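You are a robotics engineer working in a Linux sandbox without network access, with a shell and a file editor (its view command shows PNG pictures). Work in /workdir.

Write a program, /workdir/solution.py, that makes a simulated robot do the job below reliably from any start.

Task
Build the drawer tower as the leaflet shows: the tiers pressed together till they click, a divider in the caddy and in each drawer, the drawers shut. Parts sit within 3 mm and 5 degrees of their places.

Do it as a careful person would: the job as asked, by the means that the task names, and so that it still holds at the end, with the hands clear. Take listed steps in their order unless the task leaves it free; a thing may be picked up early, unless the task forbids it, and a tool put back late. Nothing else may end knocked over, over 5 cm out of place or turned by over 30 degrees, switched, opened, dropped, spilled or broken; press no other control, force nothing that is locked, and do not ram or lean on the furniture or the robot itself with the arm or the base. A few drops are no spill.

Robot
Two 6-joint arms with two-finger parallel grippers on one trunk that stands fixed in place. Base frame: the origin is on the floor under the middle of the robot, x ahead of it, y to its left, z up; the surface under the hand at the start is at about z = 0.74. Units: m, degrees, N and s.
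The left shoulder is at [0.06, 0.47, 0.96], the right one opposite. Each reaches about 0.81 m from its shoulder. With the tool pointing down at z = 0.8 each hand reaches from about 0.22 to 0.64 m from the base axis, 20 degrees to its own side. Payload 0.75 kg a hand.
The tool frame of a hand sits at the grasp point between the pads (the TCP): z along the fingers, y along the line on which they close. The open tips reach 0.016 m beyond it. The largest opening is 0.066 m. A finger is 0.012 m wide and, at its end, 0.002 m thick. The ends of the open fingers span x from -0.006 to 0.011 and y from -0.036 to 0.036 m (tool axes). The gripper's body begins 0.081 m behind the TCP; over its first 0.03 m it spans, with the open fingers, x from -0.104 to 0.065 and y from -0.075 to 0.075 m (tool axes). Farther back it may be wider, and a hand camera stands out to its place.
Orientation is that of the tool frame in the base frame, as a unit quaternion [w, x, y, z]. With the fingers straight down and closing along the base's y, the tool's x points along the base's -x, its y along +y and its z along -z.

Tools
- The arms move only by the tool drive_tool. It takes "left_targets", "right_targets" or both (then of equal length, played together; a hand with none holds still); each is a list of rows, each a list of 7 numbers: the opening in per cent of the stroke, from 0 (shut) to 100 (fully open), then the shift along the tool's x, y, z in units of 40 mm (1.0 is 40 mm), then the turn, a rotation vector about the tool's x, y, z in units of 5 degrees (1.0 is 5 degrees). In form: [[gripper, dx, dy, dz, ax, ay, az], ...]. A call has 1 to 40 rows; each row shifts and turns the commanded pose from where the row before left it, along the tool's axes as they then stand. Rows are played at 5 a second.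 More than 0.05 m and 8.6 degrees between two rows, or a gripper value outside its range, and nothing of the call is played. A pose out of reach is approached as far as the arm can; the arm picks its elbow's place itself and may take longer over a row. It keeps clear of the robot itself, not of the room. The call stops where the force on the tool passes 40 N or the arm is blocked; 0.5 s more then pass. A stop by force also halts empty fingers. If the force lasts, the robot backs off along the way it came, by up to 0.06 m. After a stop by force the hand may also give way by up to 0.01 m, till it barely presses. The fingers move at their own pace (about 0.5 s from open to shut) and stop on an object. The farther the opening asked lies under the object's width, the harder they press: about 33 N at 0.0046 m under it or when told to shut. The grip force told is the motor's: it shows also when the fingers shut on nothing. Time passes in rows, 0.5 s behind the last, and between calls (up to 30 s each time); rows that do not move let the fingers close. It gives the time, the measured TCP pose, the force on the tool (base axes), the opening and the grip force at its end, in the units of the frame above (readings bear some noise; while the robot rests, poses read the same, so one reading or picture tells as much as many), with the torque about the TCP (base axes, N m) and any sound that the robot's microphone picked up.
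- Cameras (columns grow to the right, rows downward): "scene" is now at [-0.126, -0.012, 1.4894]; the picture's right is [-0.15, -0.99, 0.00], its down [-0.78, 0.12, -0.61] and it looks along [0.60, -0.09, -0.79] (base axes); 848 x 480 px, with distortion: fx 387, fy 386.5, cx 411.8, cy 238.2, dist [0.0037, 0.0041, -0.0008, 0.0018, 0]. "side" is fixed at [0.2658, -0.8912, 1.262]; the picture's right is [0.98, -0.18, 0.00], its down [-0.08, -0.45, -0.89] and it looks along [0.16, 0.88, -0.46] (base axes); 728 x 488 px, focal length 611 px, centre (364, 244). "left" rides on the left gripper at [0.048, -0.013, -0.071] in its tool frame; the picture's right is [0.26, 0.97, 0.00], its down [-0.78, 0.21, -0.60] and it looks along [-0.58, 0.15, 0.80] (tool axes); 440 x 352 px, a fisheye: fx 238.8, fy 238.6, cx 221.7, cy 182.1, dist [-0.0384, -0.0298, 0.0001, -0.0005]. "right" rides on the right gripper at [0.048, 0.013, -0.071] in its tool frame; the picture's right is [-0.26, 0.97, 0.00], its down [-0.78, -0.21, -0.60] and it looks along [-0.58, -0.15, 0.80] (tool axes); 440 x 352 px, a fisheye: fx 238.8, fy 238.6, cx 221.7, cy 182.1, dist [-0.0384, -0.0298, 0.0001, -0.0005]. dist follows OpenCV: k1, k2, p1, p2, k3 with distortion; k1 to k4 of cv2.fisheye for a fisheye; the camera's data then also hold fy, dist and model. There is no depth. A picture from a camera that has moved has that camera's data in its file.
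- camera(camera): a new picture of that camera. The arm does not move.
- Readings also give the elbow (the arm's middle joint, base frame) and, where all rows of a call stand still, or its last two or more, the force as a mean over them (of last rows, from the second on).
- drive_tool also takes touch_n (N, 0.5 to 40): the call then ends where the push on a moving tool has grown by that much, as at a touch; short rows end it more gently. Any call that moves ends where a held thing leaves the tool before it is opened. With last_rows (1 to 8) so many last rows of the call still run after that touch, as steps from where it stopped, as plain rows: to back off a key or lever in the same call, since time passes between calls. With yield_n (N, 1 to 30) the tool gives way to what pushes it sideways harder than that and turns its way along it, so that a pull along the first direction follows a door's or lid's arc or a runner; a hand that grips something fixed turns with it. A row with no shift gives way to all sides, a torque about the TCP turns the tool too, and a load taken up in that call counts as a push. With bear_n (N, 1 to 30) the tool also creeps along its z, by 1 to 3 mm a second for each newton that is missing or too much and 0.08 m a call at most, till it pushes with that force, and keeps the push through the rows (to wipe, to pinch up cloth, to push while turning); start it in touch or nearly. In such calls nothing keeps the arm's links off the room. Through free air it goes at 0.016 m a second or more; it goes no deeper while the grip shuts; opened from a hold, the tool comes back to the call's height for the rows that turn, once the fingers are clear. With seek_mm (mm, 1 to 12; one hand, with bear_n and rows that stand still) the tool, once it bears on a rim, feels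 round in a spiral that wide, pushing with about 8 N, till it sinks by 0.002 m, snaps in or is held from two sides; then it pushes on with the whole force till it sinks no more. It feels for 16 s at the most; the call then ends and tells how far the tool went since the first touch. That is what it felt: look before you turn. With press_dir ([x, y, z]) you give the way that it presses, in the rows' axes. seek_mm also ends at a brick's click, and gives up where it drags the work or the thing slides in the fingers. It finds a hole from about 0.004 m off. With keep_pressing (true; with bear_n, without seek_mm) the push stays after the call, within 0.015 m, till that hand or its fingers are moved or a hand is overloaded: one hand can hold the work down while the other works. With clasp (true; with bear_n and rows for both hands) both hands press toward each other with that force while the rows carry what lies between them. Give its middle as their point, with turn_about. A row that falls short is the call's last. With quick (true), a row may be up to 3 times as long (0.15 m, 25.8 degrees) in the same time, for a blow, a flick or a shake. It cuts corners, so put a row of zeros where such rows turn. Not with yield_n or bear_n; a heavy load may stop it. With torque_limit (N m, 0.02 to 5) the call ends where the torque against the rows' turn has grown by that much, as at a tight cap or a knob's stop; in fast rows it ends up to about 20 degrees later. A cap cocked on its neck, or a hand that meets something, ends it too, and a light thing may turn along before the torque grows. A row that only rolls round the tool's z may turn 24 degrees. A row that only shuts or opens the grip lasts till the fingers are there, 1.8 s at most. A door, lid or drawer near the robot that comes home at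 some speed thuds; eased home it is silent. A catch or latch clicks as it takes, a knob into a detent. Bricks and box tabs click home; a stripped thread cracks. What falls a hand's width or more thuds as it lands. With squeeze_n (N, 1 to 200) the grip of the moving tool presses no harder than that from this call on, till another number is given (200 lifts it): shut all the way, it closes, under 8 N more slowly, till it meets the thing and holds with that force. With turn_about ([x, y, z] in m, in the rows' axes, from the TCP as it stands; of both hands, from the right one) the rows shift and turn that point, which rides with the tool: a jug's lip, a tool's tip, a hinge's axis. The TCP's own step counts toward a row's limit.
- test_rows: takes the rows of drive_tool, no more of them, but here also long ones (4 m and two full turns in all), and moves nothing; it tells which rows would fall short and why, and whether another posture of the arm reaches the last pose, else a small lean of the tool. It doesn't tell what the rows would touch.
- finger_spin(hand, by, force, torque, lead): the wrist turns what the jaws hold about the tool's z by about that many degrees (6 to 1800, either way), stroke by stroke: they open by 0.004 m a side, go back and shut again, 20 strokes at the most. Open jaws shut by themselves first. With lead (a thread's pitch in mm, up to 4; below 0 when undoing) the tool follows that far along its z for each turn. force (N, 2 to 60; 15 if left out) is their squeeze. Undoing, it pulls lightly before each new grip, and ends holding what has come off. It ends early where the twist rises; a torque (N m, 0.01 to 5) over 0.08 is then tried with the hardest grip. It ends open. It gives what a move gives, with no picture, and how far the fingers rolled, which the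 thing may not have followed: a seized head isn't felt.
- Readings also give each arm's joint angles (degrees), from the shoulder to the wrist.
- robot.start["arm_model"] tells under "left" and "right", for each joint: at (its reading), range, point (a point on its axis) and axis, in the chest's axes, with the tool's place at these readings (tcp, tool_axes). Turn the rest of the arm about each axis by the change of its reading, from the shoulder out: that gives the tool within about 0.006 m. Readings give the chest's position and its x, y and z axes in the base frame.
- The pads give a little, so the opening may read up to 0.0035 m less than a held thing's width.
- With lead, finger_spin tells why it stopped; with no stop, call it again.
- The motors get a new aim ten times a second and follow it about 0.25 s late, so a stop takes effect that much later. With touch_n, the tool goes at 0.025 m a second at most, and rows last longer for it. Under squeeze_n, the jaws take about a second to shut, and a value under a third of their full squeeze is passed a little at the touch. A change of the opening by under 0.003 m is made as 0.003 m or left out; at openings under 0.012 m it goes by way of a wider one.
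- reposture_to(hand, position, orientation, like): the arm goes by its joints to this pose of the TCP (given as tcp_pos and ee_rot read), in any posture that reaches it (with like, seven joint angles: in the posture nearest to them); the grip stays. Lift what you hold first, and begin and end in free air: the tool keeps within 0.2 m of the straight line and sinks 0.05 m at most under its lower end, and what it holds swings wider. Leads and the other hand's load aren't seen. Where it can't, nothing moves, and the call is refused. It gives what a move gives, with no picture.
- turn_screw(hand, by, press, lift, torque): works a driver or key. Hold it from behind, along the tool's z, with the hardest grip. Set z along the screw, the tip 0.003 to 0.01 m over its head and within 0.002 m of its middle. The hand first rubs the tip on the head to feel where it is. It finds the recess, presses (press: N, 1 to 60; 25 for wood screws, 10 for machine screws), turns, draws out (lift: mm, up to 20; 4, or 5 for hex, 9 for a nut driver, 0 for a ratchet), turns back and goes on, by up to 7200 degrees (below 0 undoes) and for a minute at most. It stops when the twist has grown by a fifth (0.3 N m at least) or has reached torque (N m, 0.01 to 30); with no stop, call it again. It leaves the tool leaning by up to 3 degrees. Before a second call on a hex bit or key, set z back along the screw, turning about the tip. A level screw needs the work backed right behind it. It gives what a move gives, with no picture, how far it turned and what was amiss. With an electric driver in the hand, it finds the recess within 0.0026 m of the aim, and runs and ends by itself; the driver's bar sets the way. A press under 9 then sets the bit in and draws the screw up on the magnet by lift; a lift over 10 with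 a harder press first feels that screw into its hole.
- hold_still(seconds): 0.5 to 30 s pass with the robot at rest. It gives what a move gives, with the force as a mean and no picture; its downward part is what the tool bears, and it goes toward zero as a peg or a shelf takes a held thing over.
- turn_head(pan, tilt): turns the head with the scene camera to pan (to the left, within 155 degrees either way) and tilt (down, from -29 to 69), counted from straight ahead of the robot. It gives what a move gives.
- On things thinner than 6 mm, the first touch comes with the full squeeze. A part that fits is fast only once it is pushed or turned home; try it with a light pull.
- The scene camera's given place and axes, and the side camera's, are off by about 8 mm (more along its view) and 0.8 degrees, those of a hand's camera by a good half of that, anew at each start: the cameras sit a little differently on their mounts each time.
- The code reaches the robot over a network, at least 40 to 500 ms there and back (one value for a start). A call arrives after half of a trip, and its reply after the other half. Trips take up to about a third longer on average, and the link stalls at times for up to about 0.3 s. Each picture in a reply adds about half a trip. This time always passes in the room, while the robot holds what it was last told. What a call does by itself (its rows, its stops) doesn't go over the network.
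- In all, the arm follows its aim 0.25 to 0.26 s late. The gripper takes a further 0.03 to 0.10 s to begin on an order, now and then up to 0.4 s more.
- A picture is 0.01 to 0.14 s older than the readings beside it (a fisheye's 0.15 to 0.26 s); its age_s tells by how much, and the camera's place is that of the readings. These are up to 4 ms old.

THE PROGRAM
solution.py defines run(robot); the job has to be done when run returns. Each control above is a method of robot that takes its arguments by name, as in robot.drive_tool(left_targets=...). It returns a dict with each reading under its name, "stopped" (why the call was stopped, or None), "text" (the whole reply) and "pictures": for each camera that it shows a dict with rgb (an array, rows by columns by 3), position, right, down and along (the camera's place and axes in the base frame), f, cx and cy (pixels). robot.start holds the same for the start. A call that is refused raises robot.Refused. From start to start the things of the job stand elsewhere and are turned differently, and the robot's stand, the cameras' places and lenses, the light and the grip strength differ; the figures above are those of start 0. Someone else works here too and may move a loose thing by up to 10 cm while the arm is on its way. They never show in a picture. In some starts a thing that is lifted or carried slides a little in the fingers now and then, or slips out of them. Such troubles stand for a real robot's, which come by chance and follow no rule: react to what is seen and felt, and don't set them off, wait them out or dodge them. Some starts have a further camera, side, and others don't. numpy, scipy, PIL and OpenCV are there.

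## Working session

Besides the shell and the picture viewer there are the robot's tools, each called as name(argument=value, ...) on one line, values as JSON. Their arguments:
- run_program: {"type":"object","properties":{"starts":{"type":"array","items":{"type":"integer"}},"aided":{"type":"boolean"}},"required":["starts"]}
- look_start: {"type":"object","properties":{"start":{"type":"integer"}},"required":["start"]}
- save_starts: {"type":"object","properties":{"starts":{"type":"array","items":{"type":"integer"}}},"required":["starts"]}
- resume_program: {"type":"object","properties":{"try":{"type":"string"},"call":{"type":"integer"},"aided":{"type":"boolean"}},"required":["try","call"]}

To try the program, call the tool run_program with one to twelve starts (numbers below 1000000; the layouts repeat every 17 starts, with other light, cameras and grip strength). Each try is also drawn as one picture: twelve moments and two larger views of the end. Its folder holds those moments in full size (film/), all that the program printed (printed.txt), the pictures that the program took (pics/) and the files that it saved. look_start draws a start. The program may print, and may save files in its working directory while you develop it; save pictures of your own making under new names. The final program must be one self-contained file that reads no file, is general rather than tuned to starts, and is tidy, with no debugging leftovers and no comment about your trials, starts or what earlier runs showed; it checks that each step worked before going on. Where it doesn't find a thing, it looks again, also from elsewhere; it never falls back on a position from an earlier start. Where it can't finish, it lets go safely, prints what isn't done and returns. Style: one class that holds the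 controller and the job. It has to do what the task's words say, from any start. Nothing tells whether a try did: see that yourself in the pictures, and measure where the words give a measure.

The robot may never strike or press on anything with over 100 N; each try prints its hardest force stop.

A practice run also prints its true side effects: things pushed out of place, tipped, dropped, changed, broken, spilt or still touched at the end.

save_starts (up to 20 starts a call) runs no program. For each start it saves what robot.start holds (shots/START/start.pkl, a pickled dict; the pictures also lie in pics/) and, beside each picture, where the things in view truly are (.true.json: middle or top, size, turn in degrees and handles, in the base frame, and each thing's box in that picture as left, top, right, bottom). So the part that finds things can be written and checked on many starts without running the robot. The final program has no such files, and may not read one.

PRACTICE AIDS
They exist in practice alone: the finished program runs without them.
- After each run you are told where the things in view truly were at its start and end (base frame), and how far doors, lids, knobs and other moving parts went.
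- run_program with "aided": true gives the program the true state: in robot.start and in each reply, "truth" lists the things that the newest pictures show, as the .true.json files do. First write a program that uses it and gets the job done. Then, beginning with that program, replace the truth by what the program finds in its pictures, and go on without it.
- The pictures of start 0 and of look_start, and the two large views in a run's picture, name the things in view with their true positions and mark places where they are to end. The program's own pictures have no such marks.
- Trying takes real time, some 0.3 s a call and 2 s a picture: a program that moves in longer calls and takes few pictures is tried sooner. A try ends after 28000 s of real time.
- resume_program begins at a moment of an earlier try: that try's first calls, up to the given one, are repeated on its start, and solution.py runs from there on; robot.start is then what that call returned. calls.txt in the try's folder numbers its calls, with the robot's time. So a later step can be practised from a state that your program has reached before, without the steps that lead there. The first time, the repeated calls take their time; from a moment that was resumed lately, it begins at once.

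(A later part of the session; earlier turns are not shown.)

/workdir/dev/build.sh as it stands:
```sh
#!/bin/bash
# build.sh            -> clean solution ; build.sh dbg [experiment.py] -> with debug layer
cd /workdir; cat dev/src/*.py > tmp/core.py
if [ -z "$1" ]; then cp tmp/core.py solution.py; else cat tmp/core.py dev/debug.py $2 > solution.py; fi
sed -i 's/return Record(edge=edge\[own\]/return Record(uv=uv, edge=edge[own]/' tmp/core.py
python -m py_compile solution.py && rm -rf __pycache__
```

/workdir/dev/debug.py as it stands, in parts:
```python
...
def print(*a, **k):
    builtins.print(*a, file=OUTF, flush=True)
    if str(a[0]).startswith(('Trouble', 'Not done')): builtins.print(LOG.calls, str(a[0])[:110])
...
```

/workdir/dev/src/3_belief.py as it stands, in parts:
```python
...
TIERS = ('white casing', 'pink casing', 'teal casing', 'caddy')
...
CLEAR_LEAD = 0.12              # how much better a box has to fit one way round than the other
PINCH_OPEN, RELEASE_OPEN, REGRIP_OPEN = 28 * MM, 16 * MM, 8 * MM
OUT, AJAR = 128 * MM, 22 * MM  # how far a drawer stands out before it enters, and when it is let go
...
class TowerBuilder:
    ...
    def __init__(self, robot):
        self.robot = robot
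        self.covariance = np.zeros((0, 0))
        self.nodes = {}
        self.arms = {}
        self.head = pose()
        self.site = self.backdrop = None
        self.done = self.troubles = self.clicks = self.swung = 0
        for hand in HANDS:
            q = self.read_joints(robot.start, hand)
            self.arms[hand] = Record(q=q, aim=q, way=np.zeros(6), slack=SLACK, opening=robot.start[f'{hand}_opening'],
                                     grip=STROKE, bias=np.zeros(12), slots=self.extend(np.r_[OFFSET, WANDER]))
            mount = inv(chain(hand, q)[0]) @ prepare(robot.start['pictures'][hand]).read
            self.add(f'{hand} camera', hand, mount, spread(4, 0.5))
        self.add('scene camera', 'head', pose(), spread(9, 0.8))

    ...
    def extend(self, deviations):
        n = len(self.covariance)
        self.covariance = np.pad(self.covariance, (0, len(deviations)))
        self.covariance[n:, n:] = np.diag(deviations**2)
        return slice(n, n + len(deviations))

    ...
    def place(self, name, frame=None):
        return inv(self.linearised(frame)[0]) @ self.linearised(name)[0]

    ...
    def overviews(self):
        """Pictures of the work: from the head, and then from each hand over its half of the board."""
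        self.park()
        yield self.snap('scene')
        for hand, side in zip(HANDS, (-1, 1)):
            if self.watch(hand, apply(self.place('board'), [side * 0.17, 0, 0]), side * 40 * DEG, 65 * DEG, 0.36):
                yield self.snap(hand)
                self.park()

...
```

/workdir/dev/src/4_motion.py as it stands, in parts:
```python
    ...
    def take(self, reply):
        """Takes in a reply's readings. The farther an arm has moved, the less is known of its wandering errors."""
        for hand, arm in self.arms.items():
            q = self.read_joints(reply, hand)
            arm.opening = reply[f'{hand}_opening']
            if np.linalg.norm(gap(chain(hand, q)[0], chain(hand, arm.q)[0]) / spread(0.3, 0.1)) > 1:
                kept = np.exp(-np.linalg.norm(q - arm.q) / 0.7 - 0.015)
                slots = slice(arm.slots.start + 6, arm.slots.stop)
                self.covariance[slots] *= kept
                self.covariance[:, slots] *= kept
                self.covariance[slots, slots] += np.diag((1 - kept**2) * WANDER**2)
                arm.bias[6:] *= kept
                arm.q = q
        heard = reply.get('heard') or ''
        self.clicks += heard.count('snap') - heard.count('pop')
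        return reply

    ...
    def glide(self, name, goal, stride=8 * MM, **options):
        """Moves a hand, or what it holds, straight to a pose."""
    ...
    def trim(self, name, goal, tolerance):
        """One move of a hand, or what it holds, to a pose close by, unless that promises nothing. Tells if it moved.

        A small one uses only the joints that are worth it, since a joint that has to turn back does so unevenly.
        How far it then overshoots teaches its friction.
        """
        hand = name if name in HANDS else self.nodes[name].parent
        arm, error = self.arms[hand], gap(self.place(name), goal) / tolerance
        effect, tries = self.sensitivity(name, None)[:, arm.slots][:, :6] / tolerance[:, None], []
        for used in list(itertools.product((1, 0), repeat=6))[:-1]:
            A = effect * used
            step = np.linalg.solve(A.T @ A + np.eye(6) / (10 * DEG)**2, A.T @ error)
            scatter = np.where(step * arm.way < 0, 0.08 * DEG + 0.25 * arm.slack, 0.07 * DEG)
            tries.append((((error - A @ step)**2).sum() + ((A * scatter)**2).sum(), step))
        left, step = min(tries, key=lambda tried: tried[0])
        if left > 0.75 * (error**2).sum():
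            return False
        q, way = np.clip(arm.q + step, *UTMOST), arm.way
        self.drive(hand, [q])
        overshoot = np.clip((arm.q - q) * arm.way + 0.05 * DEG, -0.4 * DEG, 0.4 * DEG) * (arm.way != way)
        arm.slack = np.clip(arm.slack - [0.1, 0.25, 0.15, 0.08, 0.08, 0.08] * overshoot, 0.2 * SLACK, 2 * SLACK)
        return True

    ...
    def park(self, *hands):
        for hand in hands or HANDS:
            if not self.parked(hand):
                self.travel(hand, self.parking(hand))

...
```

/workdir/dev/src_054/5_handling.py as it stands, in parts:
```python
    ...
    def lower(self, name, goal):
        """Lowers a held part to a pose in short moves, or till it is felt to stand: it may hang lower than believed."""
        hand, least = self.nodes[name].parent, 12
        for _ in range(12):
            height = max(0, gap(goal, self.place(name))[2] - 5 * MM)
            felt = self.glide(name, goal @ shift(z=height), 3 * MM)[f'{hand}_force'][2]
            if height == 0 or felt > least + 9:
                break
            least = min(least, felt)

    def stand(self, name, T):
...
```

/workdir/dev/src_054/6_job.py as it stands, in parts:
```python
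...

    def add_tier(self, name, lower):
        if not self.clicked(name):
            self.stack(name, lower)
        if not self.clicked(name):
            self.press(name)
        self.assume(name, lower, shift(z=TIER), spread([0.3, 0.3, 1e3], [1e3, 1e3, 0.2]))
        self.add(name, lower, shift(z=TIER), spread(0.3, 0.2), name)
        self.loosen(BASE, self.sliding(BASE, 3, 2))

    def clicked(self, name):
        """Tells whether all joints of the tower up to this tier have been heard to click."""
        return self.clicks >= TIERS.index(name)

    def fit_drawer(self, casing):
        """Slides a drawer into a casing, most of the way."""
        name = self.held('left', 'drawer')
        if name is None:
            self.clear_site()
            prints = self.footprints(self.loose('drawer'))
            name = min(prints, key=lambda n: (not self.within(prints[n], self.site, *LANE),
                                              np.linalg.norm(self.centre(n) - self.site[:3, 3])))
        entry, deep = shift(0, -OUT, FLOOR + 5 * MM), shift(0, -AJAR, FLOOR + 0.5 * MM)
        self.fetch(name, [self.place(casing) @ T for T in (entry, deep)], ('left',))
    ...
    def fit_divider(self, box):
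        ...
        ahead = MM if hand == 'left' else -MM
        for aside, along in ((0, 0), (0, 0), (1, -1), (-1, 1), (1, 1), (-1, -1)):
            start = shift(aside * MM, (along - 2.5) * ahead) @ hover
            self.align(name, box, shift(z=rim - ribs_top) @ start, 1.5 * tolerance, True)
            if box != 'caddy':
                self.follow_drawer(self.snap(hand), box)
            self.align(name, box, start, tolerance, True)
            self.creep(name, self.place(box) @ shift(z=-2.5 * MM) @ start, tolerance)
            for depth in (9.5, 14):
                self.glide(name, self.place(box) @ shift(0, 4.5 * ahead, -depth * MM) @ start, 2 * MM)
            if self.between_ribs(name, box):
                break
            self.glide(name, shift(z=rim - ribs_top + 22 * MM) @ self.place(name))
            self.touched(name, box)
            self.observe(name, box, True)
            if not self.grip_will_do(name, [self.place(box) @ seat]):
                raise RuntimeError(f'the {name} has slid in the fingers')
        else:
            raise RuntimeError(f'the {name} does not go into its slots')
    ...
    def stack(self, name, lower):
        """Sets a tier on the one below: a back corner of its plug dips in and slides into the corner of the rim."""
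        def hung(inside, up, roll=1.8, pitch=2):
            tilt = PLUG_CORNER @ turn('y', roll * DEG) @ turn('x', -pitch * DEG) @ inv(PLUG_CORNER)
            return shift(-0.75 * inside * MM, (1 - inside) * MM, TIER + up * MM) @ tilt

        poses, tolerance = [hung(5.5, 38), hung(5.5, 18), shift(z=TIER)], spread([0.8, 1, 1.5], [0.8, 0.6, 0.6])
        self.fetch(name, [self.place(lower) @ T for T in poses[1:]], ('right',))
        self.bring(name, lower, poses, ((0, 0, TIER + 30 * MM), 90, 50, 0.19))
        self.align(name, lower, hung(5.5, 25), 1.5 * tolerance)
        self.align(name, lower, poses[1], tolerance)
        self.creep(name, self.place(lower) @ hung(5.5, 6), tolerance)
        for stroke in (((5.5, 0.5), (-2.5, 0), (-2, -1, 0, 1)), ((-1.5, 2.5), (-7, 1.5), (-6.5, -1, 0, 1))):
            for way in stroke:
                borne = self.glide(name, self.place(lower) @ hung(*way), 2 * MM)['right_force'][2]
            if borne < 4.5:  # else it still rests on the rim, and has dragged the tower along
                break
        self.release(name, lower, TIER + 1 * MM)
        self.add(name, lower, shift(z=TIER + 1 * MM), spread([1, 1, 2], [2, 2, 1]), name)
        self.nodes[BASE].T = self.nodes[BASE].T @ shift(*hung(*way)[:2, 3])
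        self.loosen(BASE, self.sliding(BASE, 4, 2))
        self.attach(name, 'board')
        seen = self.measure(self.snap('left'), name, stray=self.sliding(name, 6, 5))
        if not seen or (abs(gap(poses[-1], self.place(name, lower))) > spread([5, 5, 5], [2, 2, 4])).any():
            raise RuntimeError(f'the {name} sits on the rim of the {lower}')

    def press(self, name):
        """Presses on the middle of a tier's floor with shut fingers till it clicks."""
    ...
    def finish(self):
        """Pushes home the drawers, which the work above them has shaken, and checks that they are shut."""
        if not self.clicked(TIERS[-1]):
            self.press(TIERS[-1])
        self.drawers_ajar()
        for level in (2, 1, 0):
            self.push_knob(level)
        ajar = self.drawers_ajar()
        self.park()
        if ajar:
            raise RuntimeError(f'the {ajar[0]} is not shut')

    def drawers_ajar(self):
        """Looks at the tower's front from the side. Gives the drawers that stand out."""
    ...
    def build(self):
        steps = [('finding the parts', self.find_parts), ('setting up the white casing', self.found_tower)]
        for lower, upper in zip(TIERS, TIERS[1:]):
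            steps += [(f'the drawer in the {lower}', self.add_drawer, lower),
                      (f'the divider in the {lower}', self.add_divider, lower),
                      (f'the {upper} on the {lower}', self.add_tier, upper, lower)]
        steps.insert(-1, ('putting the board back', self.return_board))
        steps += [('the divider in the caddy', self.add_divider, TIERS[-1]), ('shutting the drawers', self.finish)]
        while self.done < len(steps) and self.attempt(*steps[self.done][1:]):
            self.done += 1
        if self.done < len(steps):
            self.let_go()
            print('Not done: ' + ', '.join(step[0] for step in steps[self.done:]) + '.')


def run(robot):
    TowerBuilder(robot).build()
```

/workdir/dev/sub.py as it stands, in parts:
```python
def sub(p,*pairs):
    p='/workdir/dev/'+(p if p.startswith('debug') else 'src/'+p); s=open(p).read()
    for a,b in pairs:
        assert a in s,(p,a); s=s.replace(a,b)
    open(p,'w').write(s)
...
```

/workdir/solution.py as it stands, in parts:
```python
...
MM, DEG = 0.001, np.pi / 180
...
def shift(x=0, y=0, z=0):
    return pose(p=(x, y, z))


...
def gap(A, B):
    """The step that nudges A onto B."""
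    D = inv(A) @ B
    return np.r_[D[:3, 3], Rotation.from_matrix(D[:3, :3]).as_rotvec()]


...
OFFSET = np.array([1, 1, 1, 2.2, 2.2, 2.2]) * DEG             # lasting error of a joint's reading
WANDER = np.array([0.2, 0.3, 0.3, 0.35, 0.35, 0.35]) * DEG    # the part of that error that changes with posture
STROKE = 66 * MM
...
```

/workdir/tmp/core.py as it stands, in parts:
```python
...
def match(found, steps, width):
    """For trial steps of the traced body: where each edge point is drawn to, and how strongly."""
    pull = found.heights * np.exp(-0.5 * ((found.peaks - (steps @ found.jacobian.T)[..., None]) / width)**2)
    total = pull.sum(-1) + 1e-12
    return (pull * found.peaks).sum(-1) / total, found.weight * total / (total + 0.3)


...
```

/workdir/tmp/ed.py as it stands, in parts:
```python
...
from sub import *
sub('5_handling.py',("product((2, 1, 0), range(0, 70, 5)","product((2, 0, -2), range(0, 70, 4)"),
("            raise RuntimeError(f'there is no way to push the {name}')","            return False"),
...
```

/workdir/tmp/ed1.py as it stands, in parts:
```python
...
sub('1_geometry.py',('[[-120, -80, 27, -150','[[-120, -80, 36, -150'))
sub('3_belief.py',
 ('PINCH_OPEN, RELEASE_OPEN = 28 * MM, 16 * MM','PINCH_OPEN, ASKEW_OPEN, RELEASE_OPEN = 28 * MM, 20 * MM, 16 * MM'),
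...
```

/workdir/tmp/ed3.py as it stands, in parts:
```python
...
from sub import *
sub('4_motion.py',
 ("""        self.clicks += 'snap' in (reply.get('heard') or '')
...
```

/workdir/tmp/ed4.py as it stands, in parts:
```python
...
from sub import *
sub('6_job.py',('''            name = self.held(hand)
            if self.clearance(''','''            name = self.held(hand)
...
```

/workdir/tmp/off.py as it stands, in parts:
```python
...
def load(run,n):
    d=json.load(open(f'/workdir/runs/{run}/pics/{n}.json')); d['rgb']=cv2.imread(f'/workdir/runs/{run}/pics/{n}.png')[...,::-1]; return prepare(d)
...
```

```bash
cd /workdir && cat tmp/divforce.py; sed -n 1,200p dev/debug.py | head -120; ls runs | tail -20
```

```text
import sys,re,glob,os,pickle,numpy as np
rows=[]
for d in sorted(sum((glob.glob(f'runs/{p}*/') for p in sys.argv[1:]),[])):
    if not os.path.exists(d+'log.pkl'): continue
    L=pickle.load(open(d+'log.pkl','rb')); lines=open(d+'dbg.txt').read().split('\n'); M={m[0]:m for m in L['moves']}
    box=None; last=None
    for l in lines:
        if l.startswith('=='): box=None
        if l.startswith('- ') and 'fit_divider' in l: box='caddy' if 'caddy' in l else 'drawer'; last=None
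        m=re.match(r"> c(\d+) rel \[(.*?)\]",l)
        if box and m:
            c=int(m.group(1)); rel=np.array(m.group(2).split(),float); top=42.5 if box=='caddy' else 30.5
            if last and last[1][2]<top+9 and last[1][2]>top+1:
                F=[M[k][3][list(M[k][2])[0].split('_')[0]+'_force'][2] for k in range(last[0]-2,c) if k in M]
                if len(F)>=5: rows.append((box,rel[2]<top-2.5 and abs(rel[4])<6,F[0],F[-3],F[-2],F[-1],d[5:-1],c,rel[2]-top,rel[4]))
            last=c,rel
for box in ('drawer','caddy'):
    for ok in (True,False):
        a=np.array([r[2:6] for r in rows if r[0]==box and r[1]==ok])
        print(box,ok,len(a),*[np.round(np.percentile(a[:,k],[0,50,90,98,100])) for k in range(4)])
for r in rows:
    if max(r[2:6])>14 or not r[1]: print(r[0],r[1],np.round(r[2:6]),*r[6:8],round(r[8],1),r[9])


# ======== debugging layer (dev only)
import pickle, time, traceback, os, builtins
RESUME = None
OUTF = open('dbg.txt', 'w')
def print(*a, **k):
    builtins.print(*a, file=OUTF, flush=True)
    if str(a[0]).startswith(('Trouble', 'Not done')): builtins.print(LOG.calls, str(a[0])[:110])
np.set_printoptions(precision=2, suppress=True, linewidth=200)
KNAME = {id(k): n for n, k in KINDS.items()}
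LOG = Record(pics=[], fits=[], calls=0, tag='', truth=None, moves=[], drives=[], t=0)
_locate, _prepare = locate, prepare
def show6(s): return np.round(s / spread(1, 1), 1)
def prepare(data):
    pic = _prepare(data); pic.index = len(LOG.pics); LOG.pics.append(({**data, 'rgb': cv2.imencode('.jpg', np.asarray(data['rgb'], np.uint8), [cv2.IMWRITE_JPEG_QUALITY, 97, cv2.IMWRITE_JPEG_SAMPLING_FACTOR, cv2.IMWRITE_JPEG_SAMPLING_FACTOR_444])[1]}, LOG.truth)); return pic
def locate(pic, group, others, guesses, covariance):
    t = time.process_time(); fit = _locate(pic, group, others, guesses, covariance)
    LOG.fits.append(dict(pic=pic.index, group=[(KNAME[id(k)], T) for k, T in group], others=[(KNAME[id(k)], T) for k, T in others],
                         guesses=guesses, cov=covariance, T=fit and fit.T, score=fit and fit.score, size=fit and fit.size, tag=LOG.tag, secs=time.process_time() - t))
    return fit
class Spy:
    def __init__(s, robot): s._r = robot; s.start = robot.start; s.Refused = robot.Refused; LOG.truth = robot.start.get('truth')
    def __getattr__(s, name):
        def call(**k):
            r = getattr(s._r, name)(**k); LOG.calls += 1
            if name == 'camera': LOG.truth = r.get('truth')
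            else:
                LOG.t = r.get('t'); LOG.moves.append((LOG.calls, name, k, {a: b for a, b in r.items() if a not in ('pictures', 'truth')}))
                odd = [l for l in r['text'].split('\n') if l and not l.startswith(('left_', 'right_', 't:', 'chest', 'head pan', 'left joints allow', 'right joints allow', 'stops so far'))]
                if odd: print('   !!', LOG.calls, odd)
            return r
        return call
class Debug(TowerBuilder):
    def truth_error(s, name):
        node = s.nodes[name]; sort = node.sort
        if sort == 'holder': name = s.family(name)[-1]; node = s.nodes[name]; sort = node.sort
        if not LOG.truth or sort == 'holder': return ''
        things = LOG.truth['things'] if isinstance(LOG.truth, dict) else LOG.truth
        if isinstance(things, dict): things = [t for v in things.values() for t in (v['things'] if isinstance(v, dict) else v)]
        c = apply(s.place(name), {'drawer': [0, -.0118, .02], 'shut drawer': [0, -.0118, .02], 'caddy': [0, 0, .0285]}.get(sort, (node.kind.low + node.kind.high) / 2))
        near = [t for t in things if all(w in t['name'] for w in sort.replace('shut', '').split())]
        if not near: return ''
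        t = min(near, key=lambda t: np.linalg.norm(c - t['centre'])); m = 180 if 'divider' in sort else 360
        s.terr = (c - t['centre']) * 1e3
        return f"T {np.round((c - t['centre']) * 1e3, 1)} {(heading(s.place(name)) / DEG - t['yaw'] + m / 2) % m - m / 2:.1f} {np.arccos(min(1, s.place(name)[2, 2])) / DEG:.1f}/{t['tilt']}"
    def measure(s, pic, name, *a, **k):
        LOG.tag = name; n = len(LOG.fits); before = s.place(name, pic.camera); sd = np.sqrt(np.diag(s.doubt(name, pic.camera)))
        s.surprise = 0; ok = super().measure(pic, name, *a, **k)
        print(f"  c{LOG.calls} p{pic.index} f{n} {pic.camera[:5]} {name}: {'ok' if ok else 'NO'}", ' '.join(f"{f['score'] or 0:.2f}/{f['size'] or 0:.0f}" for f in LOG.fits[n:]),
              f's{s.surprise:.0f}', show6(gap(before, s.place(name, pic.camera))), 'sd', show6(sd), s.truth_error(name))
        return ok
    def orient(s, pic, name):
        before = s.nodes[name].lead; T = s.nodes[name].T; super().orient(pic, name)
        if s.nodes[name].lead != before: print(f"  lead {name} {s.nodes[name].lead:.2f}", 'flipped' * bool(abs(T - s.nodes[name].T).max() > 1))
    def drive(s, hand, path, *a, **k):
        arm = s.arms[hand]; before = arm.q, arm.way, arm.aim
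        r = super().drive(hand, path, *a, **k)
        LOG.drives.append((LOG.calls, hand, *before, np.array(path), arm.q, arm.way, arm.aim)); return r
    def observe(s, name, target, *a):
        T = super().observe(name, target, *a); e = []
        for n in (name, target if target in TIERS else s.nodes[target].parent):
            s.terr = None; s.truth_error(n); e.append(s.terr)
        print(f'> c{LOG.calls} rel', show6(gap(pose(), T @ (turn('z', np.pi) if T[0, 0] < 0 else pose()))), 'off', None if e[0] is None or e[1] is None else np.round((e[0] - e[1]) @ s.place(target)[:3, :3], 1))
        return T
    def sight(s, *a):
        T = super().sight(*a); print('>>> sight', None if T is None else np.round(apply(T, DIVIDER_ENDS)[:, 1:].T.ravel() * 1e3, 1)); return T
    def checkpoint(s, tag):
        print(f'== {tag}: call {LOG.calls} t {LOG.t}')
        state = {k: v for k, v in s.__dict__.items() if k != 'robot' and not callable(v)}
        state['nodes'] = {k: Record(**{**vars(n), 'kind': None}) for k, n in s.nodes.items()}
        pickle.dump(state, open(f'state_{LOG.calls}.pkl', 'wb'))
    def restore(s, path):
        s.__dict__.update(pickle.load(open(path, 'rb')))
        for n in s.nodes.values(): n.kind = KINDS.get(n.sort); n.T = pose(Rotation.from_matrix(n.T[:3, :3]).as_matrix(), n.T[:3, 3])
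        if not hasattr(s, 'backdrop'): s.backdrop = s.place('board') @ shift(y=0.3)
def traced_method(name):
    def method(s, *a, **k):
        if name == 'attempt': s.checkpoint(f'{a[0].__name__} {list(a[1:])}')
        elif name == 'get_clear': s.checkpoint('get_clear')
        else: print(f'- c{LOG.calls} {name}', [x for x in a if isinstance(x, str)])
        return getattr(TowerBuilder, name)(s, *a, **k)
    method.__name__ = name
    return method
STEPS = ('attempt', 'fit_drawer', 'fit_divider', 'stack', 'shut', 'press', 'get_clear', 'find', 'set_down')
for _n in STEPS + ('push_knob', 'regrip', 'swing_board', 'finish', 'inspect', 'pick', 'put', 'relocate', 'align', 'release', 'recover'):
    if hasattr(TowerBuilder, _n) and _n not in Debug.__dict__: setattr(Debug, _n, traced_method(_n))
def run(robot):
    t = time.process_time()
    if RESUME:
        b = Debug.__new__(Debug); b.robot = Spy(robot); b.restore(RESUME); LOG.calls = int(RESUME.split('_')[-1][:-4])
    else: b = Debug(Spy(robot))
    try: experiment(b)
    except Exception: print(traceback.format_exc()[-700:]); builtins.print(traceback.format_exc().splitlines()[-1])
    b.checkpoint('end'); print('cpu', time.process_time() - t, 'pics', len(LOG.pics))
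    pickle.dump(LOG.__dict__, open('log.pkl', 'wb'))
def experiment(b): b.build()
054_start191
054_start192
054_start193
054_start194
054_start195
054_start196
055_start197
055_start198
055_start199
055_start200
055_start201
055_start202
055_start203
055_start204
055_start205
055_start206
055_start207
055_start208
056_start199
057_start199
```

```bash
cd /workdir && cat > tmp/borne.py <<'E'
import sys,re,glob,os,pickle,numpy as np,collections
C=collections.Counter(); N=collections.Counter(); ex=collections.defaultdict(list)
for d in sorted(sum((glob.glob(f'runs/{p}*/') for p in sys.argv[1:]),[])):
    if not os.path.exists(d+'log.pkl'): continue
    L=pickle.load(open(d+'log.pkl','rb')); ev=[]
    step=''
    for l in open(d+'dbg.txt'):
        if l.startswith('=='): step=l.split()[1]
        m=re.match(r"- c(\d+) (\w+)",l)
        if m: ev.append((int(m.group(1)),step,m.group(2)))
    M=[m for m in L['moves'] if m[1]=='drive_tool']
    for a,b in zip(M,M[1:]):
        h=list(b[2])[0].split('_')[0]
        if len(b[2][h+'_targets'])!=1 or not 0.0008<a[3][h+'_opening']<0.009 or b[2][h+'_targets'][0][0]>0: continue
        e=[x for x in ev if x[0]<b[0]][-1][1:]
        N[e]+=1
        if a[3][h+'_force'][2]>10: C[e]+=1; ex[e].append((d[14:-1],b[0],round(a[3][h+'_force'][2])))
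for e in N: print(e,N[e],C[e],ex[e][:14])
E
python tmp/borne.py 054 055
```

```text
('found_tower', 'put') 51 3 [('196', 51, 10), ('196', 52, 15), ('196', 53, 18)]
('get_clear:', 'put') 2 0 []
('add_drawer', 'align') 632 0 []
('add_divider', 'align') 992 8 [('194', 160, 12), ('194', 161, 12), ('194', 162, 12), ('199', 651, 11), ('199', 655, 16), ('199', 656, 14), ('199', 657, 18), ('199', 658, 14)]
('add_tier', 'align') 624 1 [('203', 205, 10)]
('add_drawer', 'put') 21 0 []
('get_clear:', 'align') 98 0 []
('add_divider', 'pick') 3 0 []
('add_drawer', 'pick') 2 0 []
('get_clear:', 'regrip') 2 0 []
('add_tier', 'pick') 1 0 []
```

```bash
cd /workdir && cp -r dev/src dev/src_055 && cat > tmp/e.py <<'E'
import sys; sys.path.insert(0,'dev')
from sub import sub
sub('3_belief.py',
("""PINCH_OPEN, RELEASE_OPEN, REGRIP_OPEN =""","""BLOCKED = 10                   # the upward force in N from which a held part rests on something
PINCH_OPEN, RELEASE_OPEN, REGRIP_OPEN ="""),
("""        self.done = self.troubles = self.clicks = self.swung = 0
""","""        self.done = self.troubles = self.clicks = self.swung = 0
        self.sprung = False
"""),
("""grip=STROKE, bias=np.zeros(12), slots=self.extend(np.r_[OFFSET, WANDER]))""",
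 """grip=STROKE, borne=0, bias=np.zeros(12), slots=self.extend(np.r_[OFFSET, WANDER]))"""))
sub('4_motion.py',
("""            arm.opening = reply[f'{hand}_opening']
""","""            arm.opening, arm.borne = reply[f'{hand}_opening'], reply[f'{hand}_force'][2]
"""),
("""        arm, error = self.arms[hand], gap(self.place(name), goal) / tolerance
""","""        arm, error = self.arms[hand], gap(self.place(name), goal) / tolerance
        if name != hand and arm.borne > BLOCKED and error[2] < 1:
            return False
"""))
sub('6_job.py',
("""            for depth in (9.5, 14):
                self.glide(name, self.place(box) @ shift(0, 4.5 * ahead, -depth * MM) @ start, 2 * MM)
""","""            for depth in (9.5, 12, 14):
                if self.arms[hand].borne < BLOCKED:
                    self.glide(name, self.place(box) @ shift(0, 4.5 * ahead, -depth * MM) @ start, 2 * MM)
"""),
("""    def add_tier(self, name, lower):
""","""    def add_tier(self, name, lower):
        self.recount(lower)
"""),
("""    def fit_drawer(self, casing):
""","""    def recount(self, name):
        \"\"\"Notes it if a joint up to this tier has been heard to spring open again, and counts on without it.\"\"\"
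        if not self.clicked(name):
            self.clicks, self.sprung = TIERS.index(name), True

    def fit_drawer(self, casing):
"""),
("""        if not self.clicked(TIERS[-1]):
            self.press(TIERS[-1])
        self.drawers_ajar()
""","""        self.drawers_ajar()
"""),
("""        self.park()
        if ajar:
""","""        self.park()
        self.recount(TIERS[-1])
        if ajar:
"""),
("""step[0] for step in steps[self.done:]) + '.')
""","""step[0] for step in steps[self.done:]) + '.')
        if self.sprung:
            print('Not done: a joint of the tower has sprung open again.')
"""),
("""                borne = self.glide(name, self.place(lower) @ hung(*way), 2 * MM)['right_force'][2]
            if borne < 4.5:""","""                self.glide(name, self.place(lower) @ hung(*way), 2 * MM)
            if self.arms['right'].borne < 4.5:"""))
sub('5_handling.py',
("""        hand, least = self.nodes[name].parent, 12
""","""        arm, least = self.arms[self.nodes[name].parent], 12
"""),
("""            felt = self.glide(name, goal @ shift(z=height), 3 * MM)[f'{hand}_force'][2]
            if height == 0 or felt > least + 9:
                break
            least = min(least, felt)
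""","""            self.glide(name, goal @ shift(z=height), 3 * MM)
            if height == 0 or arm.borne > least + 9:
                break
            least = min(least, arm.borne)
"""))
E
python tmp/e.py && dev/build.sh && python dev/lint.py; grep -n "self.take(" dev/src/*.py; dev/build.sh dbg; tail -3 solution.py
```

```text
dev/src/4_motion.py:47:            reply = self.take(self.robot.drive_tool(**{f'{hand}_targets': rows[i:i + 40]}, **options))
    b.checkpoint('end'); print('cpu', time.process_time() - t, 'pics', len(LOG.pics))
    pickle.dump(LOG.__dict__, open('log.pkl', 'wb'))
def experiment(b): b.build()
```

run_program(starts=[209,210,211,212,213,214,215,216,217,218,219,220], aided=true)

```text
start 209: the program ran to its end; ended at 1359 s after 741 calls; force stops 0; side effects: none; picture: runs/058_start209/film.png
truly, at the start (base frame, m): small cream drawer middle [0.374, 0.13, 0.773], turned -12.0 degrees; low purple divider middle [0.512, 0.231, 0.767], turned -98.0 degrees; small cream drawer middle [0.394, 0.407, 0.773], turned 129.0 degrees; low purple divider middle [0.559, 0.224, 0.767], turned -98.0 degrees; small cream drawer middle [0.574, 0.363, 0.773], turned -96.0 degrees; low purple divider middle [0.607, 0.218, 0.767], turned -98.0 degrees; tall yellow divider middle [0.52, -0.083, 0.776], turned -98.0 degrees; pink casing middle [0.313, -0.205, 0.778], turned 89.0 degrees; teal casing middle [0.33, -0.046, 0.778], turned -42.0 degrees; white brush caddy middle [0.533, -0.284, 0.786], turned -161.0 degrees; grey work board middle [0.452, 0.082, 0.752], turned -98.0 degrees; white casing middle [0.496, 0.076, 0.778], turned -98.0 degrees
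truly, at the end (base frame, m): small cream drawer middle [0.35, -0.02, 0.781], turned 180.0 degrees; low purple divider middle [0.35, -0.033, 0.778], turned 0.0 degrees; small cream drawer middle [0.349, -0.02, 0.827], turned -180.0 degrees; low purple divider middle [0.349, -0.033, 0.825], turned 0.0 degrees; small cream drawer middle [0.349, -0.02, 0.873], turned -180.0 degrees; low purple divider middle [0.349, -0.033, 0.871], turned 0.0 degrees; tall yellow divider middle [0.349, -0.041, 0.922], turned -180.0 degrees; pink casing middle [0.35, -0.033, 0.825], turned -180.0 degrees; teal casing middle [0.35, -0.033, 0.871], turned -180.0 degrees; white brush caddy middle [0.35, -0.033, 0.925], turned -180.0 degrees
218 Trouble: the pink casing sits on the rim of the white casing.

start 210: the program ran to its end; ended at 1300 s after 692 calls; force stops 0; side effects: none; picture: runs/058_start210/film.png
truly, at the start (base frame, m): small cream drawer middle [0.389, 0.204, 0.773], turned -90.0 degrees; low purple divider middle [0.512, 0.188, 0.767], turned -93.0 degrees; small cream drawer middle [0.371, 0.428, 0.771], turned -122.0 degrees; low purple divider middle [0.56, 0.185, 0.767], turned -93.0 degrees; small cream drawer middle [0.555, 0.34, 0.773], turned 29.0 degrees; low purple divider middle [0.608, 0.182, 0.767], turned -93.0 degrees; tall yellow divider middle [0.544, -0.125, 0.776], turned -93.0 degrees; pink casing middle [0.472, -0.352, 0.776], turned 15.0 degrees; teal casing middle [0.37, -0.103, 0.778], turned 4.0 degrees; white brush caddy middle [0.632, -0.316, 0.783], turned 138.0 degrees; grey work board middle [0.463, 0.035, 0.752], turned -93.0 degrees; white casing middle [0.508, 0.033, 0.778], turned -93.0 degrees
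truly, at the end (base frame, m): small cream drawer middle [0.369, -0.017, 0.781], turned -180.0 degrees; low purple divider middle [0.369, -0.031, 0.778], turned 0.0 degrees; small cream drawer middle [0.369, -0.017, 0.873], turned -180.0 degrees; low purple divider middle [0.37, -0.03, 0.825], turned 0.0 degrees; small cream drawer middle [0.369, -0.017, 0.827], turned -180.0 degrees; low purple divider middle [0.369, -0.031, 0.871], turned 0.0 degrees; tall yellow divider middle [0.37, -0.038, 0.922], turned -180.0 degrees; pink casing middle [0.369, -0.03, 0.825], turned -180.0 degrees; teal casing middle [0.369, -0.03, 0.871], turned -180.0 degrees; white brush caddy middle [0.369, -0.03, 0.925], turned -180.0 degrees
78 Trouble: the drawer 2 is not where it should be.

start 211: the program ran to its end; ended at 1177 s after 629 calls; force stops 0; side effects: none; picture: runs/058_start211/film.png
truly, at the start (base frame, m): small cream drawer middle [0.344, 0.114, 0.773], turned -52.0 degrees; low purple divider middle [0.487, 0.178, 0.767], turned -89.0 degrees; small cream drawer middle [0.316, 0.382, 0.773], turned 15.0 degrees; low purple divider middle [0.535, 0.179, 0.767], turned -89.0 degrees; small cream drawer middle [0.518, 0.413, 0.77], turned -84.0 degrees; low purple divider middle [0.583, 0.18, 0.767], turned -89.0 degrees; tall yellow divider middle [0.542, -0.131, 0.776], turned -89.0 degrees; pink casing middle [0.399, -0.286, 0.778], turned -152.0 degrees; teal casing middle [0.415, -0.125, 0.778], turned 152.0 degrees; white brush caddy middle [0.591, -0.342, 0.786], turned 63.0 degrees; grey work board middle [0.45, 0.022, 0.752], turned -89.0 degrees; white casing middle [0.495, 0.023, 0.778], turned -89.0 degrees
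truly, at the end (base frame, m): small cream drawer middle [0.356, -0.037, 0.781], turned -170.0 degrees; low purple divider middle [0.359, -0.049, 0.778], turned 10.0 degrees; small cream drawer middle [0.356, -0.037, 0.827], turned -170.0 degrees; low purple divider middle [0.358, -0.049, 0.825], turned 10.0 degrees; small cream drawer middle [0.356, -0.037, 0.873], turned -170.0 degrees; low purple divider middle [0.358, -0.049, 0.871], turned 10.0 degrees; tall yellow divider middle [0.361, -0.057, 0.922], turned -170.0 degrees; pink casing middle [0.359, -0.049, 0.825], turned -170.0 degrees; teal casing middle [0.359, -0.049, 0.871], turned -170.0 degrees; white brush caddy middle [0.359, -0.049, 0.925], turned -170.0 degrees

start 212: the program ran to its end; ended at 1174 s after 653 calls; force stops 0; side effects: none; picture: runs/058_start212/film.png
truly, at the start (base frame, m): small cream drawer middle [0.394, 0.185, 0.773], turned -129.0 degrees; low purple divider middle [0.514, 0.198, 0.767], turned -87.0 degrees; small cream drawer middle [0.402, 0.386, 0.773], turned -177.0 degrees; low purple divider middle [0.562, 0.2, 0.767], turned -87.0 degrees; small cream drawer middle [0.589, 0.341, 0.773], turned 105.0 degrees; low purple divider middle [0.61, 0.203, 0.767], turned -87.0 degrees; tall yellow divider middle [0.578, -0.109, 0.776], turned -87.0 degrees; pink casing middle [0.485, -0.273, 0.778], turned -110.0 degrees; teal casing middle [0.393, -0.054, 0.778], turned 92.0 degrees; white brush caddy middle [0.617, -0.286, 0.786], turned -176.0 degrees; grey work board middle [0.481, 0.042, 0.752], turned -87.0 degrees; white casing middle [0.526, 0.044, 0.778], turned -87.0 degrees
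truly, at the end (base frame, m): small cream drawer middle [0.386, -0.022, 0.781], turned -179.0 degrees; low purple divider middle [0.386, -0.036, 0.778], turned 1.0 degrees; small cream drawer middle [0.387, -0.022, 0.827], turned -179.0 degrees; low purple divider middle [0.387, -0.036, 0.825], turned 1.0 degrees; small cream drawer middle [0.386, -0.022, 0.873], turned -179.0 degrees; low purple divider middle [0.386, -0.036, 0.871], turned 1.0 degrees; tall yellow divider middle [0.387, -0.043, 0.922], turned -179.0 degrees; pink casing middle [0.387, -0.035, 0.825], turned -179.0 degrees; teal casing middle [0.387, -0.035, 0.871], turned -179.0 degrees; white brush caddy middle [0.387, -0.035, 0.925], turned -179.0 degrees

start 213: the program ran to its end; ended at 1319 s after 617 calls; force stops 0; side effects: none; picture: runs/058_start213/film.png
truly, at the start (base frame, m): small cream drawer middle [0.451, 0.153, 0.773], turned 12.0 degrees; low purple divider middle [0.525, 0.178, 0.767], turned -89.0 degrees; small cream drawer middle [0.384, 0.406, 0.771], turned 117.0 degrees; low purple divider middle [0.573, 0.178, 0.767], turned -89.0 degrees; small cream drawer middle [0.568, 0.318, 0.773], turned -87.0 degrees; low purple divider middle [0.621, 0.179, 0.767], turned -89.0 degrees; tall yellow divider middle [0.58, -0.132, 0.776], turned -89.0 degrees; pink casing middle [0.483, -0.364, 0.776], turned -162.0 degrees; teal casing middle [0.417, -0.119, 0.778], turned -97.0 degrees; white brush caddy middle [0.659, -0.316, 0.786], turned 81.0 degrees; grey work board middle [0.488, 0.022, 0.752], turned -89.0 degrees; white casing middle [0.533, 0.023, 0.778], turned -89.0 degrees
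truly, at the end (base frame, m): small cream drawer middle [0.4, 0.0, 0.781], turned 179.0 degrees; low purple divider middle [0.4, -0.013, 0.778], turned -1.0 degrees; small cream drawer middle [0.4, 0.0, 0.873], turned 179.0 degrees; low purple divider middle [0.4, -0.014, 0.825], turned -1.0 degrees; small cream drawer middle [0.4, 0.0, 0.827], turned 179.0 degrees; low purple divider middle [0.4, -0.013, 0.871], turned -1.0 degrees; tall yellow divider middle [0.399, -0.021, 0.922], turned 179.0 degrees; pink casing middle [0.4, -0.013, 0.825], turned 179.0 degrees; teal casing middle [0.4, -0.013, 0.871], turned 179.0 degrees; white brush caddy middle [0.4, -0.013, 0.925], turned 179.0 degrees
487 Trouble: the caddy is not where it should be.

start 214: the program ran to its end; ended at 1258 s after 709 calls; force stops 0; side effects: none; picture: runs/058_start214/film.png
truly, at the start (base frame, m): small cream drawer middle [0.392, 0.094, 0.773], turned -146.0 degrees; low purple divider middle [0.535, 0.18, 0.767], turned -90.0 degrees; small cream drawer middle [0.441, 0.34, 0.773], turned -45.0 degrees; low purple divider middle [0.583, 0.18, 0.767], turned -90.0 degrees; small cream drawer middle [0.601, 0.415, 0.769], turned 93.0 degrees; low purple divider middle [0.631, 0.18, 0.767], turned -90.0 degrees; tall yellow divider middle [0.585, -0.13, 0.776], turned -90.0 degrees; pink casing middle [0.402, -0.366, 0.775], turned -111.0 degrees; teal casing middle [0.394, -0.091, 0.778], turned 71.0 degrees; white brush caddy middle [0.603, -0.358, 0.785], turned 15.0 degrees; grey work board middle [0.495, 0.025, 0.752], turned -90.0 degrees; white casing middle [0.54, 0.025, 0.778], turned -90.0 degrees
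truly, at the end (base frame, m): small cream drawer middle [0.396, -0.017, 0.781], turned -179.0 degrees; low purple divider middle [0.396, -0.031, 0.778], turned 1.0 degrees; small cream drawer middle [0.396, -0.017, 0.827], turned -179.0 degrees; low purple divider middle [0.395, -0.031, 0.825], turned 1.0 degrees; small cream drawer middle [0.395, -0.017, 0.873], turned -179.0 degrees; low purple divider middle [0.395, -0.031, 0.871], turned 1.0 degrees; tall yellow divider middle [0.396, -0.038, 0.922], turned -179.0 degrees; pink casing middle [0.396, -0.03, 0.825], turned -179.0 degrees; teal casing middle [0.396, -0.03, 0.871], turned -179.0 degrees; white brush caddy middle [0.396, -0.03, 0.925], turned -179.0 degrees

start 215: the program ran to its end; ended at 1579 s after 742 calls; force stops 0; side effects: none; picture: runs/058_start215/film.png
truly, at the start (base frame, m): small cream drawer middle [0.415, 0.148, 0.773], turned 171.0 degrees; low purple divider middle [0.564, 0.112, 0.767], turned -102.0 degrees; small cream drawer middle [0.484, 0.336, 0.773], turned -157.0 degrees; low purple divider middle [0.611, 0.102, 0.767], turned -102.0 degrees; small cream drawer middle [0.616, 0.248, 0.773], turned -14.0 degrees; low purple divider middle [0.658, 0.092, 0.767], turned -102.0 degrees; tall yellow divider middle [0.549, -0.202, 0.776], turned -102.0 degrees; pink casing middle [0.385, -0.339, 0.778], turned 107.0 degrees; teal casing middle [0.396, -0.095, 0.778], turned 159.0 degrees; white brush caddy middle [0.543, -0.416, 0.786], turned -103.0 degrees; grey work board middle [0.493, -0.032, 0.752], turned -102.0 degrees; white casing middle [0.537, -0.041, 0.778], turned -102.0 degrees
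truly, at the end (base frame, m): small cream drawer middle [0.416, -0.021, 0.781], turned 178.0 degrees; low purple divider middle [0.416, -0.035, 0.778], turned -2.0 degrees; small cream drawer middle [0.416, -0.021, 0.873], turned 178.0 degrees; low purple divider middle [0.417, -0.035, 0.825], turned -2.0 degrees; small cream drawer middle [0.417, -0.021, 0.827], turned 178.0 degrees; low purple divider middle [0.415, -0.035, 0.871], turned -2.0 degrees; tall yellow divider middle [0.416, -0.042, 0.922], turned 178.0 degrees; pink casing middle [0.416, -0.034, 0.825], turned 178.0 degrees; teal casing middle [0.416, -0.034, 0.871], turned 178.0 degrees; white brush caddy middle [0.416, -0.034, 0.925], turned 178.0 degrees
205 Trouble: the pink casing has slid in the fingers.

start 216: the program ran to its end; ended at 1178 s after 676 calls; force stops 0; side effects: none; picture: runs/058_start216/film.png
truly, at the start (base frame, m): small cream drawer middle [0.404, 0.088, 0.773], turned 56.0 degrees; low purple divider middle [0.558, 0.138, 0.767], turned -97.0 degrees; small cream drawer middle [0.439, 0.363, 0.773], turned -150.0 degrees; low purple divider middle [0.606, 0.132, 0.767], turned -97.0 degrees; small cream drawer middle [0.623, 0.354, 0.772], turned 149.0 degrees; low purple divider middle [0.654, 0.126, 0.767], turned -97.0 degrees; tall yellow divider middle [0.569, -0.176, 0.776], turned -97.0 degrees; pink casing middle [0.34, -0.379, 0.776], turned 20.0 degrees; teal casing middle [0.473, -0.217, 0.778], turned -178.0 degrees; white brush caddy middle [0.636, -0.334, 0.785], turned 106.0 degrees; grey work board middle [0.499, -0.011, 0.752], turned -97.0 degrees; white casing middle [0.544, -0.017, 0.778], turned -97.0 degrees
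truly, at the end (base frame, m): small cream drawer middle [0.412, -0.026, 0.781], turned 178.0 degrees; low purple divider middle [0.412, -0.04, 0.778], turned -2.0 degrees; small cream drawer middle [0.411, -0.026, 0.827], turned 178.0 degrees; low purple divider middle [0.412, -0.04, 0.825], turned -2.0 degrees; small cream drawer middle [0.412, -0.026, 0.873], turned 178.0 degrees; low purple divider middle [0.411, -0.04, 0.871], turned -2.0 degrees; tall yellow divider middle [0.41, -0.047, 0.922], turned 178.0 degrees; pink casing middle [0.411, -0.039, 0.825], turned 178.0 degrees; teal casing middle [0.411, -0.039, 0.871], turned 178.0 degrees; white brush caddy middle [0.411, -0.039, 0.925], turned 178.0 degrees

start 217: the program ran to its end; ended at 1122 s after 626 calls; force stops 0; side effects: none; picture: runs/058_start217/film.png
truly, at the start (base frame, m): small cream drawer middle [0.368, 0.151, 0.773], turned 58.0 degrees; low purple divider middle [0.5, 0.137, 0.767], turned -99.0 degrees; small cream drawer middle [0.393, 0.303, 0.773], turned 106.0 degrees; low purple divider middle [0.548, 0.13, 0.767], turned -99.0 degrees; small cream drawer middle [0.573, 0.29, 0.773], turned 37.0 degrees; low purple divider middle [0.595, 0.122, 0.767], turned -99.0 degrees; tall yellow divider middle [0.501, -0.177, 0.776], turned -99.0 degrees; pink casing middle [0.298, -0.359, 0.778], turned 86.0 degrees; teal casing middle [0.371, -0.197, 0.778], turned -23.0 degrees; white brush caddy middle [0.536, -0.397, 0.786], turned 22.0 degrees; grey work board middle [0.437, -0.01, 0.752], turned -99.0 degrees; white casing middle [0.481, -0.017, 0.778], turned -99.0 degrees
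truly, at the end (base frame, m): small cream drawer middle [0.328, -0.014, 0.781], turned -179.0 degrees; low purple divider middle [0.329, -0.028, 0.778], turned 1.0 degrees; small cream drawer middle [0.328, -0.014, 0.827], turned -179.0 degrees; low purple divider middle [0.328, -0.028, 0.825], turned 1.0 degrees; small cream drawer middle [0.328, -0.014, 0.873], turned -179.0 degrees; low purple divider middle [0.328, -0.028, 0.871], turned 1.0 degrees; tall yellow divider middle [0.328, -0.035, 0.922], turned -179.0 degrees; pink casing middle [0.329, -0.027, 0.825], turned -179.0 degrees; teal casing middle [0.329, -0.027, 0.871], turned -179.0 degrees; white brush caddy middle [0.329, -0.027, 0.925], turned -179.0 degrees

start 218: the program ran to its end; ended at 1363 s after 689 calls; force stops 0; side effects: none; picture: runs/058_start218/film.png
truly, at the start (base frame, m): small cream drawer middle [0.345, 0.104, 0.773], turned -175.0 degrees; low purple divider middle [0.491, 0.121, 0.767], turned -98.0 degrees; small cream drawer middle [0.443, 0.285, 0.773], turned -147.0 degrees; low purple divider middle [0.539, 0.114, 0.767], turned -98.0 degrees; small cream drawer middle [0.601, 0.233, 0.773], turned -112.0 degrees; low purple divider middle [0.586, 0.108, 0.767], turned -98.0 degrees; tall yellow divider middle [0.499, -0.193, 0.776], turned -98.0 degrees; pink casing middle [0.338, -0.323, 0.778], turned -78.0 degrees; teal casing middle [0.323, -0.067, 0.778], turned 176.0 degrees; white brush caddy middle [0.498, -0.389, 0.786], turned -46.0 degrees; grey work board middle [0.43, -0.028, 0.752], turned -98.0 degrees; white casing middle [0.475, -0.034, 0.778], turned -98.0 degrees
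truly, at the end (base frame, m): small cream drawer middle [0.342, -0.013, 0.781], turned -179.0 degrees; low purple divider middle [0.342, -0.026, 0.778], turned 1.0 degrees; small cream drawer middle [0.341, -0.013, 0.827], turned -179.0 degrees; low purple divider middle [0.341, -0.026, 0.825], turned 1.0 degrees; small cream drawer middle [0.341, -0.012, 0.873], turned -179.0 degrees; low purple divider middle [0.341, -0.026, 0.871], turned 1.0 degrees; tall yellow divider middle [0.342, -0.034, 0.922], turned -179.0 degrees; pink casing middle [0.342, -0.026, 0.825], turned -179.0 degrees; teal casing middle [0.342, -0.026, 0.871], turned -179.0 degrees; white brush caddy middle [0.342, -0.026, 0.925], turned -179.0 degrees

start 219: the program ran to its end; ended at 1499 s after 799 calls; force stops 0; side effects: none; picture: runs/058_start219/film.png
truly, at the start (base frame, m): small cream drawer middle [0.367, 0.123, 0.773], turned -48.0 degrees; low purple divider middle [0.535, 0.169, 0.767], turned -100.0 degrees; small cream drawer middle [0.413, 0.334, 0.773], turned 75.0 degrees; low purple divider middle [0.582, 0.161, 0.767], turned -100.0 degrees; small cream drawer middle [0.585, 0.359, 0.773], turned 43.0 degrees; low purple divider middle [0.63, 0.153, 0.767], turned -100.0 degrees; tall yellow divider middle [0.531, -0.145, 0.776], turned -100.0 degrees; pink casing middle [0.333, -0.346, 0.775], turned -96.0 degrees; teal casing middle [0.355, -0.115, 0.778], turned 86.0 degrees; white brush caddy middle [0.6, -0.303, 0.784], turned 57.0 degrees; grey work board middle [0.469, 0.023, 0.752], turned -100.0 degrees; white casing middle [0.513, 0.015, 0.778], turned -100.0 degrees
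truly, at the end (base frame, m): small cream drawer middle [0.362, -0.043, 0.781], turned 175.0 degrees; low purple divider middle [0.361, -0.056, 0.778], turned -5.0 degrees; small cream drawer middle [0.362, -0.043, 0.827], turned 175.0 degrees; low purple divider middle [0.361, -0.057, 0.825], turned -5.0 degrees; small cream drawer middle [0.361, -0.043, 0.873], turned 175.0 degrees; low purple divider middle [0.36, -0.057, 0.871], turned -5.0 degrees; tall yellow divider middle [0.359, -0.064, 0.922], turned 175.0 degrees; pink casing middle [0.36, -0.056, 0.825], turned 175.0 degrees; teal casing middle [0.36, -0.056, 0.871], turned 175.0 degrees; white brush caddy middle [0.36, -0.056, 0.925], turned 175.0 degrees
49 Trouble: the teal casing has slipped out of the fingers.

start 220: the program ran to its end; ended at 1157 s after 670 calls; force stops 0; side effects: none; picture: runs/058_start220/film.png
truly, at the start (base frame, m): small cream drawer middle [0.311, 0.215, 0.773], turned -113.0 degrees; low purple divider middle [0.411, 0.228, 0.767], turned -88.0 degrees; small cream drawer middle [0.261, 0.413, 0.773], turned 70.0 degrees; low purple divider middle [0.459, 0.23, 0.767], turned -88.0 degrees; small cream drawer middle [0.446, 0.402, 0.773], turned -174.0 degrees; low purple divider middle [0.507, 0.232, 0.767], turned -88.0 degrees; tall yellow divider middle [0.474, -0.08, 0.776], turned -88.0 degrees; pink casing middle [0.349, -0.324, 0.775], turned -179.0 degrees; teal casing middle [0.359, -0.139, 0.778], turned -124.0 degrees; white brush caddy middle [0.53, -0.232, 0.786], turned 138.0 degrees; white casing middle [0.422, 0.073, 0.778], turned -88.0 degrees; grey work board middle [0.377, 0.071, 0.752], turned -88.0 degrees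; drawer tower leaflet middle [0.731, 0.16, 0.873], turned -77.0 degrees
truly, at the end (base frame, m): small cream drawer middle [0.297, 0.027, 0.781], turned 179.0 degrees; low purple divider middle [0.297, 0.014, 0.778], turned -1.0 degrees; small cream drawer middle [0.296, 0.027, 0.827], turned 179.0 degrees; low purple divider middle [0.296, 0.014, 0.825], turned -1.0 degrees; small cream drawer middle [0.296, 0.027, 0.873], turned 179.0 degrees; low purple divider middle [0.296, 0.014, 0.871], turned -1.0 degrees; tall yellow divider middle [0.296, 0.007, 0.922], turned 179.0 degrees; pink casing middle [0.296, 0.014, 0.825], turned 179.0 degrees; teal casing middle [0.296, 0.014, 0.871], turned 179.0 degrees; white brush caddy middle [0.296, 0.014, 0.925], turned 179.0 degrees
```

```bash
cd /workdir; grep -l "pop" runs/058*/dbg.txt; grep -h "thud" runs/058*/dbg.txt | cut -c1-150; dev/build.sh && python dev/lint.py; grep -n -i -E "truth|start [0-9]|trial|debug|pickle|open\(|earlier run" solution.py; wc -l solution.py; python - <<'E'
from PIL import Image
im=Image.open('/workdir/runs/058_start215/film.png'); print(im.size)
E
```

```text
388:    """For trial steps of the traced body: where each edge point is drawn to, and how strongly."""
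484:        trials = best + RANDOM.normal(size=(2000, 3)) * scatter * MM
485:        uv = project(pic, apply(view, points + trials[:, None]))
487:        best = trials[contrast.argmax()]
2055 solution.py
(1280, 1000)
```

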